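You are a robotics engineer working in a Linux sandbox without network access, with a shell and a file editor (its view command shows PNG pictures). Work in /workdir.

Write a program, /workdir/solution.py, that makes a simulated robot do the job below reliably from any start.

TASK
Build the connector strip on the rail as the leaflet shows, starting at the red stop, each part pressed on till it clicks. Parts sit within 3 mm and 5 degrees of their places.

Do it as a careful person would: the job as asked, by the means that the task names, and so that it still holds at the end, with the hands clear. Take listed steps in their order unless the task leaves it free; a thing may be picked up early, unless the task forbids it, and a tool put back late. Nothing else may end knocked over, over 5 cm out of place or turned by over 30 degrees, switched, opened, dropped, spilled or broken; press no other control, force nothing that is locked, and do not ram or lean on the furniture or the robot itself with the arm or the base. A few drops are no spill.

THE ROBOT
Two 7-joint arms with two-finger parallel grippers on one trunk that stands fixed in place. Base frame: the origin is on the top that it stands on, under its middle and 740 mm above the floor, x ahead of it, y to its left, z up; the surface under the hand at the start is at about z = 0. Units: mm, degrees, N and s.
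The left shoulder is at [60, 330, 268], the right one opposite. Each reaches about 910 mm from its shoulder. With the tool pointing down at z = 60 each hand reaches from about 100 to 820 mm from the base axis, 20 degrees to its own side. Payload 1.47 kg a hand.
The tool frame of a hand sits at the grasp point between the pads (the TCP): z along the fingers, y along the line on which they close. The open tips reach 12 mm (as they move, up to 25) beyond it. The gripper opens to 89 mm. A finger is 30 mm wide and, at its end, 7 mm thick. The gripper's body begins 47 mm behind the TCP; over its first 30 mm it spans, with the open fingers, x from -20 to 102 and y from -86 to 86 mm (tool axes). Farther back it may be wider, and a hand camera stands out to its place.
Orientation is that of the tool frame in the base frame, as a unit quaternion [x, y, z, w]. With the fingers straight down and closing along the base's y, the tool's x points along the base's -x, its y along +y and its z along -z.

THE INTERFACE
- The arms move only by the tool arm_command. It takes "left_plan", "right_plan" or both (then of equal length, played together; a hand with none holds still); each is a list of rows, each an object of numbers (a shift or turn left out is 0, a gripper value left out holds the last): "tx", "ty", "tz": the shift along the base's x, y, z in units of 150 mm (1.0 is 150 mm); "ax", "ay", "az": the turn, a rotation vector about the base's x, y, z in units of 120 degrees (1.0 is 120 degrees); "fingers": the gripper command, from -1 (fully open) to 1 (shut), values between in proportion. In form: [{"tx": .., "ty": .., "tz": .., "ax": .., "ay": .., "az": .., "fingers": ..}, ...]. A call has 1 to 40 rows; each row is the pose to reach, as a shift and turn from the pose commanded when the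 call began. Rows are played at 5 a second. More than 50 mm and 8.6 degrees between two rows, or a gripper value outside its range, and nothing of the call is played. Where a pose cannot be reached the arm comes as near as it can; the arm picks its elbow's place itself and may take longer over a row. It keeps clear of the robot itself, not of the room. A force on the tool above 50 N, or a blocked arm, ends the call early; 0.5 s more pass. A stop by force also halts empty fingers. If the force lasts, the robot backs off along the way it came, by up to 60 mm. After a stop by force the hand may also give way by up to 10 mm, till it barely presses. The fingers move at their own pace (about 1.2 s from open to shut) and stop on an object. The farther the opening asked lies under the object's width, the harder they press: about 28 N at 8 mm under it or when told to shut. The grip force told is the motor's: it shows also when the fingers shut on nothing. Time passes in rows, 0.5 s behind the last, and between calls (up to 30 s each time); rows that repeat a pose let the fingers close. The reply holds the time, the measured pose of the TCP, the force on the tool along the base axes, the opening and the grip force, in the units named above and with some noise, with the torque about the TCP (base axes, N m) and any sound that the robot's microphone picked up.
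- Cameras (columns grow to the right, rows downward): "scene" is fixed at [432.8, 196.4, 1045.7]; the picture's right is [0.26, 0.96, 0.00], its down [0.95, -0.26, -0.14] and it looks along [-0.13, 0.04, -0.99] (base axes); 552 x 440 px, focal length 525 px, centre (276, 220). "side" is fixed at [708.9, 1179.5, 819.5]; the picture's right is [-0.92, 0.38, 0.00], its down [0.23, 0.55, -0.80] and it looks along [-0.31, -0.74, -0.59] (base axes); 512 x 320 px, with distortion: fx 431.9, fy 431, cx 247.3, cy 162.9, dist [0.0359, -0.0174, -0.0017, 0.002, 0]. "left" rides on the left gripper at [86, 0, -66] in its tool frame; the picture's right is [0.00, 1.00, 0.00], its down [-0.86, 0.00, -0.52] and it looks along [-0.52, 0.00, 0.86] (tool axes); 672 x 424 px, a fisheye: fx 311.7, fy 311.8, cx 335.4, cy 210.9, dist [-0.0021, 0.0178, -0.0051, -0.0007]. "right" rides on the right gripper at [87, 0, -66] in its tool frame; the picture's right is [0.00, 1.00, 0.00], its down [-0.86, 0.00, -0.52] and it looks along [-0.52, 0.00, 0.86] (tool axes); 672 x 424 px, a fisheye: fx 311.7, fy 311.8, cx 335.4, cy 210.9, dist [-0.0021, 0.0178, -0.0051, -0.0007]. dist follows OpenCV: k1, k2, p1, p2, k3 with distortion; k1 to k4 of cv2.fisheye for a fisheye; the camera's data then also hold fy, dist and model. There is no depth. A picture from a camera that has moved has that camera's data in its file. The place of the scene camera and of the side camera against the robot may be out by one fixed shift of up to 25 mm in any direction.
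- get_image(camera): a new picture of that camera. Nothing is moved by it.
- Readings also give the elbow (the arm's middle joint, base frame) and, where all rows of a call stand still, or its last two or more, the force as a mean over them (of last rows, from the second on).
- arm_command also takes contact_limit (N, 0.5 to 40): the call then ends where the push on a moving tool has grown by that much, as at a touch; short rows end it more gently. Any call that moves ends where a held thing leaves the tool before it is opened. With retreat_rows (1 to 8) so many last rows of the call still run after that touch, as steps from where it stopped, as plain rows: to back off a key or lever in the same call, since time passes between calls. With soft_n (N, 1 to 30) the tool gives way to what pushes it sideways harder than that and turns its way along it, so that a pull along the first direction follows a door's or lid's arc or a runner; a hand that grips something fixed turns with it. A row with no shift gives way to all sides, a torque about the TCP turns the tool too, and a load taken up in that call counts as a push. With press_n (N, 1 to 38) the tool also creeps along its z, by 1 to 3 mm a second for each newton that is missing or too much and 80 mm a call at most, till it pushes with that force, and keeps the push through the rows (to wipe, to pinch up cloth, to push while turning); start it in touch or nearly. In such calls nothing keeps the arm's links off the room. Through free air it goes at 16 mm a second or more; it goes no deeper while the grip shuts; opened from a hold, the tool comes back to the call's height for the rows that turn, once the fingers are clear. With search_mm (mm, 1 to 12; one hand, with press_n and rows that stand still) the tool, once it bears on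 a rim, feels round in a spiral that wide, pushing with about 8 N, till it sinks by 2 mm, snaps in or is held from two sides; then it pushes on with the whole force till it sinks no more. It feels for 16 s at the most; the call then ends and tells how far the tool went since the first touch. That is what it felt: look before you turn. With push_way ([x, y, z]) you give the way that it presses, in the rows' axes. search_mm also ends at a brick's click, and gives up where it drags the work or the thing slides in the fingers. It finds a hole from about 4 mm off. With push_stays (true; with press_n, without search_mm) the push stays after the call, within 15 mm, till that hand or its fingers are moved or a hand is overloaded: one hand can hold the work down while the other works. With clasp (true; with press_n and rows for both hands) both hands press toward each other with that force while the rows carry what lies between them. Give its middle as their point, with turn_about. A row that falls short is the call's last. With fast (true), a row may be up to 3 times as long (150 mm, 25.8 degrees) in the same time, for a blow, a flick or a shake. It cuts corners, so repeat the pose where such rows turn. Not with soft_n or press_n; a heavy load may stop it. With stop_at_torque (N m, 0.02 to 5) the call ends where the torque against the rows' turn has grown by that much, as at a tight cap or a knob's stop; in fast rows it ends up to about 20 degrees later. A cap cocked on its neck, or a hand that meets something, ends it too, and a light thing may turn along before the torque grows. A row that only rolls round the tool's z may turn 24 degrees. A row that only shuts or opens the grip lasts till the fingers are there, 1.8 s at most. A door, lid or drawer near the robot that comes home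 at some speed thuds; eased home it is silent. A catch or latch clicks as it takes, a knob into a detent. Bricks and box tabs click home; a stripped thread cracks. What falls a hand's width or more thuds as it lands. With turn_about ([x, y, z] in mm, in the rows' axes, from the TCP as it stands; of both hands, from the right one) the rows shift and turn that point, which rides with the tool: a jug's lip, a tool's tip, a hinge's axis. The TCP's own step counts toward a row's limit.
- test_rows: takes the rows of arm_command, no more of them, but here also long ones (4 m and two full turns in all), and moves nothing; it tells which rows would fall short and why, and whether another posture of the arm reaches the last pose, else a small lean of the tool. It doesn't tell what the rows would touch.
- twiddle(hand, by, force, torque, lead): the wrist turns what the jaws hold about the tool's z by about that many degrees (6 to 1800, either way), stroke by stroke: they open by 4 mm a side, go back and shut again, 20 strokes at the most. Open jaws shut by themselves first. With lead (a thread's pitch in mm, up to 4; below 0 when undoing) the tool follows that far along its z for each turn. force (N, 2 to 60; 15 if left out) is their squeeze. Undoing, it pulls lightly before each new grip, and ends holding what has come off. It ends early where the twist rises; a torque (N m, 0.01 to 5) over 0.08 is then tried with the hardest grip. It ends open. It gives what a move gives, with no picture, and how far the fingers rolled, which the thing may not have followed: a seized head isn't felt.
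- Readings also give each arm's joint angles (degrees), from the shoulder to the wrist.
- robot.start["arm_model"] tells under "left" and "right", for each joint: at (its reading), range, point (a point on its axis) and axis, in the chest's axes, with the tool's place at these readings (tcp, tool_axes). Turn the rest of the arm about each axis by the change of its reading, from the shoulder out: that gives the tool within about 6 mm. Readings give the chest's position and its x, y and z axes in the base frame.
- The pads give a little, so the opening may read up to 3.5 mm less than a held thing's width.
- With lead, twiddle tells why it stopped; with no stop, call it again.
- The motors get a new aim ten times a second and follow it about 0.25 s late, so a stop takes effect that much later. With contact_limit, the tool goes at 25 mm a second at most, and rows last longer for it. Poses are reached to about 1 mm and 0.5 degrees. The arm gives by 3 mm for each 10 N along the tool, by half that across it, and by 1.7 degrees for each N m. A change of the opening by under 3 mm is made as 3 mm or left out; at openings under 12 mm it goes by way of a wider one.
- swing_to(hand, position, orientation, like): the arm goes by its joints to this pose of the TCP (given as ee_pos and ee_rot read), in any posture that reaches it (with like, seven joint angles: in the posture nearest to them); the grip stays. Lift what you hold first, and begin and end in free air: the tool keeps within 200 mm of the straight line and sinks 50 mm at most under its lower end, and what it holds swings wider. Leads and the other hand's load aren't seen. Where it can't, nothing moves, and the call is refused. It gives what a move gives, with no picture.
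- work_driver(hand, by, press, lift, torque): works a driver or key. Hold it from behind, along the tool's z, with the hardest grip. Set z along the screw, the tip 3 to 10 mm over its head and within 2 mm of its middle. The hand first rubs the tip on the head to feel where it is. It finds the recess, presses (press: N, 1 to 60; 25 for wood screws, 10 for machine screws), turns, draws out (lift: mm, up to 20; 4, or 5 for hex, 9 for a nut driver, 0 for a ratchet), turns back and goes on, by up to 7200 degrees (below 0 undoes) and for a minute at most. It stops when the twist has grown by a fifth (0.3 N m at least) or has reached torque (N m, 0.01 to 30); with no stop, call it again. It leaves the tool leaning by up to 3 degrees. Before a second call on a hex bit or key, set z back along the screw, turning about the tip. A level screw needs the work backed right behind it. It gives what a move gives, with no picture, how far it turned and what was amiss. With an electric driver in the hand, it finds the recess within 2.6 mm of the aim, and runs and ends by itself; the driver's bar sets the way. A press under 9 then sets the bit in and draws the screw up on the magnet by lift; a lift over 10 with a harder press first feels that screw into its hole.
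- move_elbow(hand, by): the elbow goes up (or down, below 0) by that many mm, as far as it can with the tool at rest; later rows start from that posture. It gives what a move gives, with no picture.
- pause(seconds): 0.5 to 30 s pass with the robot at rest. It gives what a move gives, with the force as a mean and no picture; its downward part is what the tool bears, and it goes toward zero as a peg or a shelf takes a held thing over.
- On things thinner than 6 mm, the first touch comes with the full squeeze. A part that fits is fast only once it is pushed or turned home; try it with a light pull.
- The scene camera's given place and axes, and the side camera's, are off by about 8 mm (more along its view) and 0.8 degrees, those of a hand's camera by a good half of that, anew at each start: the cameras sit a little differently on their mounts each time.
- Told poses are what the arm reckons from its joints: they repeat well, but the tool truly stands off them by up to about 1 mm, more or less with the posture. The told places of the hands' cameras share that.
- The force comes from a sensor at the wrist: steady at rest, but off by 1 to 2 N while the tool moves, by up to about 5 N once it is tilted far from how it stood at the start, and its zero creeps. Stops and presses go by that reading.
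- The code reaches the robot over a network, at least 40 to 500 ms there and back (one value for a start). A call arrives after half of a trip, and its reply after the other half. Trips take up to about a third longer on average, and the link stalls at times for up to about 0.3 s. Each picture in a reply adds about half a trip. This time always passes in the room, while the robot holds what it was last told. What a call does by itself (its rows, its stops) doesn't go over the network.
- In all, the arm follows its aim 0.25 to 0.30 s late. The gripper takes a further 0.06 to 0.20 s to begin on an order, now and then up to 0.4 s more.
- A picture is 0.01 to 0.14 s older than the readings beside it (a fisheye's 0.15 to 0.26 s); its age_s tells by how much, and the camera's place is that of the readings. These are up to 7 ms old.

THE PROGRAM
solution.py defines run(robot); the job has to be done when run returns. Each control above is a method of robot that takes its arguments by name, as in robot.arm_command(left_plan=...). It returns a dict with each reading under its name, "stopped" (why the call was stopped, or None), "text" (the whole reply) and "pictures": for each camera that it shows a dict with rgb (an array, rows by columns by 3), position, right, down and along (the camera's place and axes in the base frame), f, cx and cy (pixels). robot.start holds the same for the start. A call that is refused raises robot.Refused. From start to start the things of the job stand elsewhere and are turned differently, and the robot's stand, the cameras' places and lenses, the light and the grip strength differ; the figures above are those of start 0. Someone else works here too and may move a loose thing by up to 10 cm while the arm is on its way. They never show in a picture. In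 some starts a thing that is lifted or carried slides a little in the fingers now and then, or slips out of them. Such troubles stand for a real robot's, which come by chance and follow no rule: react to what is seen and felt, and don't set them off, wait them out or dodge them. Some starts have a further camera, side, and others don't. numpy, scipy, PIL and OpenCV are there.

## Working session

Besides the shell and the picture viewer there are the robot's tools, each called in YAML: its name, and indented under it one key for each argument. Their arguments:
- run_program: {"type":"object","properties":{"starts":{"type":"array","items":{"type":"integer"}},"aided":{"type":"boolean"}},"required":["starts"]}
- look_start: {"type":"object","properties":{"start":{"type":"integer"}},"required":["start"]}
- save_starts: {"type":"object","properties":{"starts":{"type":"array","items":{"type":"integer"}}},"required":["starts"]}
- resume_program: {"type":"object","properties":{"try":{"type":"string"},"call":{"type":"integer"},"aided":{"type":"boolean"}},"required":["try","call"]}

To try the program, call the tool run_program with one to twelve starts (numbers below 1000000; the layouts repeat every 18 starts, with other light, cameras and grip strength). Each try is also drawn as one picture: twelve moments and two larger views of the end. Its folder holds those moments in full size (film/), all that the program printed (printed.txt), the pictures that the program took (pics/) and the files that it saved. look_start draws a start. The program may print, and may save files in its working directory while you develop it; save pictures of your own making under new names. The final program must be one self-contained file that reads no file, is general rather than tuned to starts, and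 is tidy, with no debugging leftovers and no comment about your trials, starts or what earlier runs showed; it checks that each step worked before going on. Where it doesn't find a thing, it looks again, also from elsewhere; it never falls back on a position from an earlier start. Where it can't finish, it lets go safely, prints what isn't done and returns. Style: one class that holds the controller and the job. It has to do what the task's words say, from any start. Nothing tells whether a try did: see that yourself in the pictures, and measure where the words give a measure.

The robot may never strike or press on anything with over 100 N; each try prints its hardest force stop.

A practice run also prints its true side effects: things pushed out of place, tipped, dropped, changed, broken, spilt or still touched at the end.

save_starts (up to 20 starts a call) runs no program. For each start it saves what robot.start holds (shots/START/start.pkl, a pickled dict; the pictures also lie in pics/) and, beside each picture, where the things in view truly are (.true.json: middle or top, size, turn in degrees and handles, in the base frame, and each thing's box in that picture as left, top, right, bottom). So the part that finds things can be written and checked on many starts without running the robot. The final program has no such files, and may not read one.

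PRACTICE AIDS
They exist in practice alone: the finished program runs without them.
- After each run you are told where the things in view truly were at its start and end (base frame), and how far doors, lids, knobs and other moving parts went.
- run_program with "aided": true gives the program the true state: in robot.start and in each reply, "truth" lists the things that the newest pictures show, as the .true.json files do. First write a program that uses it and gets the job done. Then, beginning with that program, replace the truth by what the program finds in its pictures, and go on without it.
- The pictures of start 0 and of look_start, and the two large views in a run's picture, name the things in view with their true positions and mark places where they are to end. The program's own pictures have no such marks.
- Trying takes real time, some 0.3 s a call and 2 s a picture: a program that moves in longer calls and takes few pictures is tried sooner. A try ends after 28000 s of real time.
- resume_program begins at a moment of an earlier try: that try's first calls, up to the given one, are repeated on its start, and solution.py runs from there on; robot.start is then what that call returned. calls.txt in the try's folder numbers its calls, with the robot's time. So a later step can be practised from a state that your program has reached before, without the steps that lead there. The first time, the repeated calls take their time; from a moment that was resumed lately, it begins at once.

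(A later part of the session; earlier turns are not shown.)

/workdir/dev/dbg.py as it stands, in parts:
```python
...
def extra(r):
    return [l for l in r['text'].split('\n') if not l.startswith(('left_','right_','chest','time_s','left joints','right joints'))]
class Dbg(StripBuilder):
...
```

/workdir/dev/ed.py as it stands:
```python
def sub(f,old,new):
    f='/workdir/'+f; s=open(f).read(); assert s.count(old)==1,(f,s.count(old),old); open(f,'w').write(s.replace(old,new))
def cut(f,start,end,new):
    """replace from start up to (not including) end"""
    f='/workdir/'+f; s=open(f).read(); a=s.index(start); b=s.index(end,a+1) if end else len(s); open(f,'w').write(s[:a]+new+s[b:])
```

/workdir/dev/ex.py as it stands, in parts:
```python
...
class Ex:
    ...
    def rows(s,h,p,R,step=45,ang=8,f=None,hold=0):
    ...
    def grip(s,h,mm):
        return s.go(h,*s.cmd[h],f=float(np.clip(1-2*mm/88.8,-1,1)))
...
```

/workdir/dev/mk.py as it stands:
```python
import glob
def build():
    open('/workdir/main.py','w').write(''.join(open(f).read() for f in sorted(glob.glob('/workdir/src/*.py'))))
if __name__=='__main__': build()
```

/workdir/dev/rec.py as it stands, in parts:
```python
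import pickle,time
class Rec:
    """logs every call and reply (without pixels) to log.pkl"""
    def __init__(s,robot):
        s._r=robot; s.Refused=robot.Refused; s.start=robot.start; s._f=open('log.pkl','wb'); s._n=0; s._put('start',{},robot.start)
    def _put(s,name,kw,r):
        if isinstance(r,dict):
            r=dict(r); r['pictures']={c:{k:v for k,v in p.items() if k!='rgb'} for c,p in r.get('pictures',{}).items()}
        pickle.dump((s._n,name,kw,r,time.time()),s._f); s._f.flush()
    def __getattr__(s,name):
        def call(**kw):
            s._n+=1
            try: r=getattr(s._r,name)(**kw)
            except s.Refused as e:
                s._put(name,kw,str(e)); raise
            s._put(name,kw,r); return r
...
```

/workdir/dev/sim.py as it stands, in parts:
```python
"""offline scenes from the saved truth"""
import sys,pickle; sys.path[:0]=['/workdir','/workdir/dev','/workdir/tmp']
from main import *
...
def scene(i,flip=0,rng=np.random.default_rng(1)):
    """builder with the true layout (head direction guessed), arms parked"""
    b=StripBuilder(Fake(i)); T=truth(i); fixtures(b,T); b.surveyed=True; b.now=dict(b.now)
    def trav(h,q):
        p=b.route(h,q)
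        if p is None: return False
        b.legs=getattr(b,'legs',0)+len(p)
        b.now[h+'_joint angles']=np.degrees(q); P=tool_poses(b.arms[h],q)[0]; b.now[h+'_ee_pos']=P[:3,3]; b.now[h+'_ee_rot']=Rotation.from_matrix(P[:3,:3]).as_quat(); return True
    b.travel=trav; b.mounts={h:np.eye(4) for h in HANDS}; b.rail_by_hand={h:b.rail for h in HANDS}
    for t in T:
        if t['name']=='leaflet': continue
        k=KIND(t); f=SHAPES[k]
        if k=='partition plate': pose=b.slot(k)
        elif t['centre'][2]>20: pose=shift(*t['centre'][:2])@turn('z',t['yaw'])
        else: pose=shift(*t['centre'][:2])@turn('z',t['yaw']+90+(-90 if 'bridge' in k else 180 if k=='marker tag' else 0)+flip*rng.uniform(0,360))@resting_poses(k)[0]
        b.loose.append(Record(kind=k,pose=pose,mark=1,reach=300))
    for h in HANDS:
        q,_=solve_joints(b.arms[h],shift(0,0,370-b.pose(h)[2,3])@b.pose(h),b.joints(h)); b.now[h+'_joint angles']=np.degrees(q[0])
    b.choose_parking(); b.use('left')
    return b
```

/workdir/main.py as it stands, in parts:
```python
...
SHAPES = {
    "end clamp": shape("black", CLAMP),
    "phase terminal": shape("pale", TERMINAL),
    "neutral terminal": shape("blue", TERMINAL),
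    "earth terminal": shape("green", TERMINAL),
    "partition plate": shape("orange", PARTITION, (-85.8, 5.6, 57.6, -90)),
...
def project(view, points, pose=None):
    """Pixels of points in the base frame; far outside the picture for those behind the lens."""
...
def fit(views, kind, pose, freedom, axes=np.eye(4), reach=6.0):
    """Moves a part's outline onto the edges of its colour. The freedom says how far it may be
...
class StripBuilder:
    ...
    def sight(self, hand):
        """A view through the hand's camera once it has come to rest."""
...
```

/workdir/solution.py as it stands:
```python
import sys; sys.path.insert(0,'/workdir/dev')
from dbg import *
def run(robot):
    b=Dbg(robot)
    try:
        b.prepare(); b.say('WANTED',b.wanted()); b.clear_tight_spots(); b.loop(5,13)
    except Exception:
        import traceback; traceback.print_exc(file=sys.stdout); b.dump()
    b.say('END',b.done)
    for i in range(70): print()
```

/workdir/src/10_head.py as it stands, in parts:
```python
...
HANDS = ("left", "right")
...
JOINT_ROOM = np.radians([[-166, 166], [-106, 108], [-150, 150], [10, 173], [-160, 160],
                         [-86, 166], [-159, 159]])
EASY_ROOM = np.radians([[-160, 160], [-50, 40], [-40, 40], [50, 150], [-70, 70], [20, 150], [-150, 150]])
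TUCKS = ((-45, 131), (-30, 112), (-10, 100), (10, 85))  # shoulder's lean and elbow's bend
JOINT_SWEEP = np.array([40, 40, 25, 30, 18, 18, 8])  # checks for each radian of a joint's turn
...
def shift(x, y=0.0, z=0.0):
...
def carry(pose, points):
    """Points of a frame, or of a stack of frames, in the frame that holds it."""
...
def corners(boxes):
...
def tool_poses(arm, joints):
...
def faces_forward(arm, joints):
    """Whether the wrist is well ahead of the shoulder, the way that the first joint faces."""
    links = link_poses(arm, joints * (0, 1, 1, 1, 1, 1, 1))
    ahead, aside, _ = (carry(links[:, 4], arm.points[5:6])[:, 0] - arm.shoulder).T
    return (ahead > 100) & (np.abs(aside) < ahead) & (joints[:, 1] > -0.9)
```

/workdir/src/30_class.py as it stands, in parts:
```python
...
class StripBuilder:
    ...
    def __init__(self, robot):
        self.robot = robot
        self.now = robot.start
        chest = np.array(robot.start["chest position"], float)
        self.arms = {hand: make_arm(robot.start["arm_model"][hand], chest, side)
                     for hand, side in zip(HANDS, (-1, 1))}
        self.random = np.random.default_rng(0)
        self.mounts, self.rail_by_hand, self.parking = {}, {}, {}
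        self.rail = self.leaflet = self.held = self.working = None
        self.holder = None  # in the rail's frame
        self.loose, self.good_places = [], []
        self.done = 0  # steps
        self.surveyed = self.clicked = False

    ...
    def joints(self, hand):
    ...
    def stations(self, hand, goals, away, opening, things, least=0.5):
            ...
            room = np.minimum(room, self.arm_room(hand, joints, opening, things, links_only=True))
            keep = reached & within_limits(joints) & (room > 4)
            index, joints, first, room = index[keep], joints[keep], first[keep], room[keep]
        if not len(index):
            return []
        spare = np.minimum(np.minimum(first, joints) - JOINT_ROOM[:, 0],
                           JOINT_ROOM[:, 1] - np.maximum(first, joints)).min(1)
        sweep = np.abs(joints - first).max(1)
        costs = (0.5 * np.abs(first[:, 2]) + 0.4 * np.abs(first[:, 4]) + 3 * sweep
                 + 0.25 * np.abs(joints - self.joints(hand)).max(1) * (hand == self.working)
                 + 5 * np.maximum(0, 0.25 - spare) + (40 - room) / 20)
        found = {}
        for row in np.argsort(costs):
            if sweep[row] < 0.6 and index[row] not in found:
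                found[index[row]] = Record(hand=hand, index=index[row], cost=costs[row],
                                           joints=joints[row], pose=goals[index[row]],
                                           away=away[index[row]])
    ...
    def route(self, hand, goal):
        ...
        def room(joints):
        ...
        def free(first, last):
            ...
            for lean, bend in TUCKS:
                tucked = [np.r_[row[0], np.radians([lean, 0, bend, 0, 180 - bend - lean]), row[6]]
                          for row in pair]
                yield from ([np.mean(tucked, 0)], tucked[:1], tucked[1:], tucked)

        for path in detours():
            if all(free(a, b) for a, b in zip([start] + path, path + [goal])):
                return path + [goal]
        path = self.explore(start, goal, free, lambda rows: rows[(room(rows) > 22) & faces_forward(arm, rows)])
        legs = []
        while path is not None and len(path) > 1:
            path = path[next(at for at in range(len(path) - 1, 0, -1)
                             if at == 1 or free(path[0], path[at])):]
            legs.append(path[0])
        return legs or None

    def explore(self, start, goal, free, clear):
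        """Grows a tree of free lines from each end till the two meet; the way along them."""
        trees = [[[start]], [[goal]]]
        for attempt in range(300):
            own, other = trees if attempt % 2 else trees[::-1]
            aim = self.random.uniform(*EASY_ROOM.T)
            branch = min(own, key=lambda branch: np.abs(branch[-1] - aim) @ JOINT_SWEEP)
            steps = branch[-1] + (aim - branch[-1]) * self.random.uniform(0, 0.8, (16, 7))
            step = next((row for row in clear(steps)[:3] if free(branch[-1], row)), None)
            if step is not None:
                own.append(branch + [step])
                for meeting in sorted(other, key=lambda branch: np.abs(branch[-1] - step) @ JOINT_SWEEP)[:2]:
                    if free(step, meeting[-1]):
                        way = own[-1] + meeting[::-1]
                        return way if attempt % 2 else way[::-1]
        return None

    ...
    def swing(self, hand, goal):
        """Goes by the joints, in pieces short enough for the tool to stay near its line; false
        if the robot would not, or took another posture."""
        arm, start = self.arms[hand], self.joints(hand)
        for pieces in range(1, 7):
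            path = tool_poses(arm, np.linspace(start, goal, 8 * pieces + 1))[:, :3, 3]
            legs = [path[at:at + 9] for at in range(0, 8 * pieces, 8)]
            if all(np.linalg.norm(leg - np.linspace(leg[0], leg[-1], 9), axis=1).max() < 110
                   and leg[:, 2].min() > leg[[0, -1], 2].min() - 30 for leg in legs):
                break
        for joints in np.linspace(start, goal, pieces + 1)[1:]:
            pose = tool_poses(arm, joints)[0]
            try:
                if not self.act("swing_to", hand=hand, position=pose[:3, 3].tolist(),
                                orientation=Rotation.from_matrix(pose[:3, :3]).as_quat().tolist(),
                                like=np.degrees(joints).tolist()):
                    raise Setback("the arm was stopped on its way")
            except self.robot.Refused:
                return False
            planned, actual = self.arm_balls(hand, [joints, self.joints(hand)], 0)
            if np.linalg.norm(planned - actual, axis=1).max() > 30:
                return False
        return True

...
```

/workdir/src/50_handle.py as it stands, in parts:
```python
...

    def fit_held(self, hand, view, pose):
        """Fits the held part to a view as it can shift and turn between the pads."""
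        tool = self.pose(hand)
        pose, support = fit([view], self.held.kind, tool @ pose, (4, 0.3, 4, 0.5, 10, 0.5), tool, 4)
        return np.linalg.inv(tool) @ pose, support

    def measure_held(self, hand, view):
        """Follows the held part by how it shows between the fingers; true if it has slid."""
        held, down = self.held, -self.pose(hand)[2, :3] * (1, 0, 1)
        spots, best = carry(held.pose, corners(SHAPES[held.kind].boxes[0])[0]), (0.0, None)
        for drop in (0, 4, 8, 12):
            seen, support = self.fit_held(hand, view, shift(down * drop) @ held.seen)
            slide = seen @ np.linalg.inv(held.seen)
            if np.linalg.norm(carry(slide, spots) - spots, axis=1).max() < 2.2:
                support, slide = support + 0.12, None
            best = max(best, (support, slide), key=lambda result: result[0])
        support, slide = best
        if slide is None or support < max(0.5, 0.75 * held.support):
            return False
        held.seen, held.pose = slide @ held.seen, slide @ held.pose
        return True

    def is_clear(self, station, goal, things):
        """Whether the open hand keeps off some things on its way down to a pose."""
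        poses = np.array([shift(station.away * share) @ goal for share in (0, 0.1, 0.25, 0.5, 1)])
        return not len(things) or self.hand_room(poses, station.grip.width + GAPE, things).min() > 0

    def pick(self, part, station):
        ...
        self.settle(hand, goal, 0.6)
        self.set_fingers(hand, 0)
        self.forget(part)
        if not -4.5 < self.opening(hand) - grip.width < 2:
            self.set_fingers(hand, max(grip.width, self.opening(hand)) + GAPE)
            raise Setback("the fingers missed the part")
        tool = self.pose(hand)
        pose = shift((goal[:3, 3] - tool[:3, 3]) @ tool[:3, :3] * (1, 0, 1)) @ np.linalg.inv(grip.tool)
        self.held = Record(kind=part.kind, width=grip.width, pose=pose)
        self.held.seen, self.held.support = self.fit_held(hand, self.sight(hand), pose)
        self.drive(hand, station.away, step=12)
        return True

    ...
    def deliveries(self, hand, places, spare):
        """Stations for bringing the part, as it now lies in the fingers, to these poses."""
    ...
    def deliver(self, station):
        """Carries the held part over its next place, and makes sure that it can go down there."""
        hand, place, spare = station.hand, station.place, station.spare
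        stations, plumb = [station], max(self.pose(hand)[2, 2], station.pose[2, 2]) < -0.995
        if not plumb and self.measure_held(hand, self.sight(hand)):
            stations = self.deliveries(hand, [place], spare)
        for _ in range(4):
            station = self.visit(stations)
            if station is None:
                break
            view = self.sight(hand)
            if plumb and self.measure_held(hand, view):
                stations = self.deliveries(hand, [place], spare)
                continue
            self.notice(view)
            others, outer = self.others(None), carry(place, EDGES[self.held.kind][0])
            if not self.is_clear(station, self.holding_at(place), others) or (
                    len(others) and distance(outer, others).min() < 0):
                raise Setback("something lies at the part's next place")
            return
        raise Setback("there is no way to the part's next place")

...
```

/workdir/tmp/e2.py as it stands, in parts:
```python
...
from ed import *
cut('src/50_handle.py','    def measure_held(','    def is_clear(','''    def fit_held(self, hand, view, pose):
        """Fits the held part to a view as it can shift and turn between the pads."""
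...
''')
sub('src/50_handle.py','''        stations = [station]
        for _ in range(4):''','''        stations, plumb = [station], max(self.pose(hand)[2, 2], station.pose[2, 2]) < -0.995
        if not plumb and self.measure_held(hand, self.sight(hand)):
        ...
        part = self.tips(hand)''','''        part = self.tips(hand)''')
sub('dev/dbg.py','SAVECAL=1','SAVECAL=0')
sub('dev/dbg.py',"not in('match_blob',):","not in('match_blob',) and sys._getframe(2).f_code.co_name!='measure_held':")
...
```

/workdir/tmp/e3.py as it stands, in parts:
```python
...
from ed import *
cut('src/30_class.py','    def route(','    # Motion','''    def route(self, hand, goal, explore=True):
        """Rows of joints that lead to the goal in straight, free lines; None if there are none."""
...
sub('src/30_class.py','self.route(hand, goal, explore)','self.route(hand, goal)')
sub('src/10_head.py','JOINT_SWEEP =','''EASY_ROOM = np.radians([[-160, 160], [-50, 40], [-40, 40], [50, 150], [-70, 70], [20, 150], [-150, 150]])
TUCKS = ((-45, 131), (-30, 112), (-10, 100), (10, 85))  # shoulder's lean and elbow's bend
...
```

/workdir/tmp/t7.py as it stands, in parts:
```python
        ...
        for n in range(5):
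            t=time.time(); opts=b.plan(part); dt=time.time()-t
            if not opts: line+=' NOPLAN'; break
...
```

```bash
cd /workdir && sed -i 's/b.plan(part)/b.plan(part,st)/' tmp/t7.py && sed -i "s/mark=1,reach=300/mark=1,reach=300,inspected=True/" dev/sim.py && (OMP_NUM_THREADS=1 timeout 560 python tmp/t7.py 1 6 14 > tmp/o0.txt & OMP_NUM_THREADS=1 timeout 560 python tmp/t7.py 11 10 5 > tmp/o1.txt; wait); cat tmp/o0.txt tmp/o1.txt | grep -E "layout|time|NOPLAN|STUCK|no way|missing" | cut -c1-170
```

```text
layout 1 13
   neutr [80.  7.] NOPLAN
  time 19 legs 107 picks 29
layout 6 13
   end c [124. 129.] | lay r 30>30 c9.9 1+0s (no way to pick) (no way to put) (no way to put) STUCK
   phase [ 117. -207.] (no way to pick) (no way to pick) (no way to pick) (no way to pick) STUCK
   phase [258. 154.] (no way to pick) (no way to pick) | stand l 30>60 c11.4 1+5s | seat r 0>0 c2.8 0+0s
   blue  [229. -54.] NOPLAN
  time 34 legs 100 picks 21
layout 14 13
   earth [ 46. 193.] (no way to pick) (no way to pick) (no way to pick) STUCK
   marke [ 256. -176.] NOPLAN
  time 22 legs 95 picks 26
layout 11 13
   earth [ -24. -233.] (no way to put) | lay l 30>30 c13.5 1+3s | stand l 30>60 c7.7 1+0s | seat l 0>0 c3.6 0+0s
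  time 22 legs 119 picks 32
layout 10 13
   red b [113. 147.] (no way to pick) (no way to put) STUCK
   marke [126.  38.] NOPLAN
  time 20 legs 90 picks 25
layout 5 13
   earth [138. 234.] NOPLAN
  time 16 legs 107 picks 29
```

```bash
cd /workdir && sed -i "s/        if p is None: return False/        if p is None:\n            if VERBOSE: print('   fail',h,np.degrees(b.joints(h)).round(),'>',np.degrees(q).round(),b.arm_room(h,np.array([b.joints(h),q]),b.opening(h),b.obstacles(h,at_once=True),b.held))\n            return False/; s/^KIND=/VERBOSE=1\nKIND=/" dev/sim.py && (OMP_NUM_THREADS=1 timeout 560 python tmp/t7.py 6 14 > tmp/o0.txt & OMP_NUM_THREADS=1 timeout 560 python tmp/t7.py 11 10 > tmp/o1.txt; wait); cat tmp/o0.txt tmp/o1.txt | grep -E "layout|fail" | cut -c1-170
```

```text
layout 6 13
   fail right [  80.   15.   -2.  123.   42.   50. -118.] > [164.  79. -76.  97.  18.  77. 100.] [15.26 14.64]
   fail right [164.  82. -76.  94.  16.  79. 101.] > [ 73.  21.  -0. 109.  10.  73.  18.] [14.99 63.19]
   fail left [156.  29.   0. 150. 143. -61.  -1.] > [ 44.  19.   0. 113. -12.  76. -17.] [39.7  50.55]
   fail left [156.  29.   0. 150. 143. -61.  -1.] > [  78.   18.   -1.  125.   79.   37. -122.] [32.12  9.93]
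   fail left [156.  29.   0. 150. 143. -61.  -1.] > [ 86.  19.  -3. 117.  22.  36. 114.] [32.12 12.68]
   fail left [156.  29.   0. 150. 143. -61.  -1.] > [ 86.  18.   5. 122. -53.  30. -87.] [37.78  9.85]
   fail left [156.  29.   0. 150. 143. -61.  -1.] > [  78.   17.   -2.  125.   79.   37. -122.] [32.12 10.14]
   fail left [156.  29.   0. 150. 143. -61.  -1.] > [ 54.  -2.   1. 141. -13.  69. -18.] [32.12 64.03]
   fail left [156.  29.   0. 150. 143. -61.  -1.] > [ 97.  31. -39. 119.  -5.  92. 154.] [32.12 60.44]
layout 14 13
   fail left [ 73.   6.   0. 123.   0.  51. -17.] > [149.  34.   0. 136. 158. -69.  -4.] [57.45 44.68]
   fail left [ 73.   6.   0. 123.   0.  51. -17.] > [-149.   95.  -81.  137. -145.  -81.  -92.] [57.45 19.05]
   fail left [ 73.   6.   0. 123.   0.  51. -17.] > [149.  33.   0. 137. 158. -69.  -4.] [57.45 44.73]
layout 11 13
   fail left [ 78.  40.  38.  92. -53.  77. -45.] > [ 68.  23.   1. 108. -22.  72. -33.] [17.36 43.74]
layout 10 13
   fail left [-150.   10.    0.   85.    0.   85. -115.] > [ -27.   25.   -1.  166. -136.  -51.  -10.] [65.55  4.49]
   fail left [ -27.   24.   -1.  167. -137.  -52.   -9.] > [129.  50. -77. 108.  47.  98. -12.] [ 4.86 27.92]
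```

```bash
cd /workdir && cat > tmp/e4.py <<'E'
import sys; sys.path[:0]=['/workdir/dev']
from ed import *
sub('src/10_head.py','''EASY_ROOM = np.radians([[-160, 160], [-50, 40], [-40, 40], [50, 150], [-70, 70], [20, 150], [-150, 150]])
''','')
sub('src/10_head.py','(np.abs(aside) < ahead) & (joints[:, 1] > -0.9)','(np.abs(aside) < 1.5 * ahead) & (joints[:, 1] > -0.8)')
sub('src/30_class.py','''        path = self.explore(start, goal, free, lambda rows: rows[(room(rows) > 22) & faces_forward(arm, rows)])
''','''        back = [start]
        for row in self.trails[hand][:-9:-1]:
            if not free(back[-1], row):
                break
            back.append(row)
        path = self.explore(back, goal, free, lambda rows: rows[(room(rows) > 22) & faces_forward(arm, rows)])
''')
cut('src/30_class.py','    def explore(','            step = next(','''    def explore(self, back, goal, free, clear):
        """Grows trees of free lines, from the way that the arm came and from the goal, till
        the two meet; the way along them."""
        trees = [[back[:count + 1] for count in range(len(back))], [[goal]]]
        for attempt in range(400):
            own, other = trees if attempt % 2 else trees[::-1]
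            aim = self.random.uniform(*JOINT_ROOM.T) * (1, 0.5, 0.5, 1, 1, 1, 1)
            branch = min(own, key=lambda branch: np.abs(branch[-1] - aim) @ JOINT_SWEEP)
            steps = branch[-1] + (aim - branch[-1]) * self.random.uniform(0, 0.7, (24, 7))
''')
sub('src/30_class.py','''            pose = tool_poses(arm, joints)[0]
            try:''','''            pose = tool_poses(arm, joints)[0]
            self.trails[hand].append(self.joints(hand))
            try:''')
sub('src/30_class.py','''        self.rail = self.leaflet''','''        self.trails = {hand: [] for hand in HANDS}
        self.rail = self.leaflet''')
sub('src/30_class.py','''0.4 * np.abs(first[:, 4]) + 3 * sweep''','''0.4 * np.abs(first[:, 4]) + 4 * (first[:, 5] < 0) + 3 * sweep''')
sub('dev/sim.py',"        b.legs=","        b.trails[h]+=[b.joints(h)]+p[:-1]; b.legs=")
E
python tmp/e4.py; python dev/mk.py; (OMP_NUM_THREADS=1 timeout 560 python tmp/t7.py 6 14 1 0 2 3 4 7 8 > tmp/o0.txt & OMP_NUM_THREADS=1 timeout 560 python tmp/t7.py 11 10 5 9 12 13 15 16 17 > tmp/o1.txt; wait); cat tmp/o0.txt tmp/o1.txt | grep -E "time|fail|NOPLAN|STUCK|no way|missing|layout" | cut -c1-170 | paste -sd' ' | sed 's/layout/\nlayout/g'
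```

```text
layout 6 13    blue  [229. -54.] NOPLAN   time 19 legs 120 picks 26 
layout 14 13    marke [ 256. -176.] NOPLAN   time 17 legs 100 picks 28 
layout 1 13    fail right [ 73.  23.  -3. 114.  47.  41.  78.] > [ 68.  71.  -1.  26. -13. 110. -28.] [62.91 -3.39]    phase [203. 213.] (no way to put) | lay r 15>15 c12.4 2+0s | stand r 30>60 c8.6 0+0s | seat r 0>0 c4.5 0+0s    neutr [80.  7.] NOPLAN   time 14 legs 101 picks 28 
layout 0 13   time 19 legs 120 picks 32 
layout 2 13   time 19 legs 114 picks 34 
layout 3 13   time 21 legs 124 picks 33 
layout 4 12   missing blue bridge   time 14 legs 93 picks 28 
layout 7 13   time 20 legs 98 picks 34 
layout 8 13   time 17 legs 112 picks 32 
layout 11 13   time 24 legs 114 picks 33 
layout 10 13    marke [126.  38.] NOPLAN   time 15 legs 105 picks 27 
layout 5 13    earth [138. 234.] NOPLAN   time 15 legs 105 picks 28 
layout 9 13    red b [ 89. -55.] NOPLAN   time 10 legs 87 picks 25 
layout 12 13   time 16 legs 111 picks 31 
layout 13 13   time 21 legs 148 picks 34 
layout 15 13   time 14 legs 96 picks 28 
layout 16 13    blue  [250. 257.] NOPLAN   time 14 legs 92 picks 27 
layout 17 13   time 19 legs 146 picks 32
```

```bash
cd /workdir && cat > tmp/e5.py <<'E'
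import sys; sys.path[:0]=['/workdir/dev']
from ed import *
cut('src/50_handle.py','    def fit_held(','    def is_clear(','''    def fit_held(self, hand, view, pose):
        """Fits the held part to a view as it can sink and turn between the pads."""
        tool = self.pose(hand)
        pose, support = fit([view], self.held.kind, tool @ pose, (0.5, 0.3, 4, 0.5, 5, 0.5), tool, 4)
        return np.linalg.inv(tool) @ pose, support

    def measure_held(self, hand, view):
        """Follows a part that hangs plumb by how it shows between the fingers; true if it has slid."""
        held, best = self.held, (0.0, None)
        spots = corners(SHAPES[held.kind].boxes[0])[0]
        before = project(view, carry(self.pose(hand) @ held.seen, spots))
        for drop in (0, 4, 8, 12):
            seen, support = self.fit_held(hand, view, shift(0, 0, drop) @ held.seen)
            slide = seen @ np.linalg.inv(held.seen)
            if np.abs(project(view, carry(self.pose(hand) @ seen, spots)) - before).max() < 4:
                support, slide = support + 0.12, None
            best = max(best, (support, slide), key=lambda result: result[0])
        support, slide = best
        if slide is None or support < max(0.5, 0.75 * held.support):
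            return False
        held.seen, held.pose = slide @ held.seen, slide @ held.pose
        return True

''')
sub('src/50_handle.py','''        self.held = Record(kind=part.kind, width=grip.width, pose=pose)
        self.held.seen, self.held.support = self.fit_held(hand, self.sight(hand), pose)
''','''        self.held = Record(kind=part.kind, width=grip.width, pose=pose, seen=None)
        if min(pose[2, 2], tool[2, 2], key=abs) < -0.995:
            self.held.seen, self.held.support = self.fit_held(hand, self.sight(hand), pose)
''')
sub('src/50_handle.py','''        stations, plumb = [station], max(self.pose(hand)[2, 2], station.pose[2, 2]) < -0.995
        if not plumb and self.measure_held(hand, self.sight(hand)):
            stations = self.deliveries(hand, [place], spare)
''','''        stations = [station]
''')
sub('src/50_handle.py','if plumb and self.measure_held','if self.held.seen is not None and self.measure_held')
sub('dev/dbg.py',"'time_s',","'time_s','stops so far',")
E
python tmp/e5.py; python dev/mk.py; sed -i 's/b.loop(5,13)/b.loop(9,13)/' solution.py
```

```text
(no output)
```

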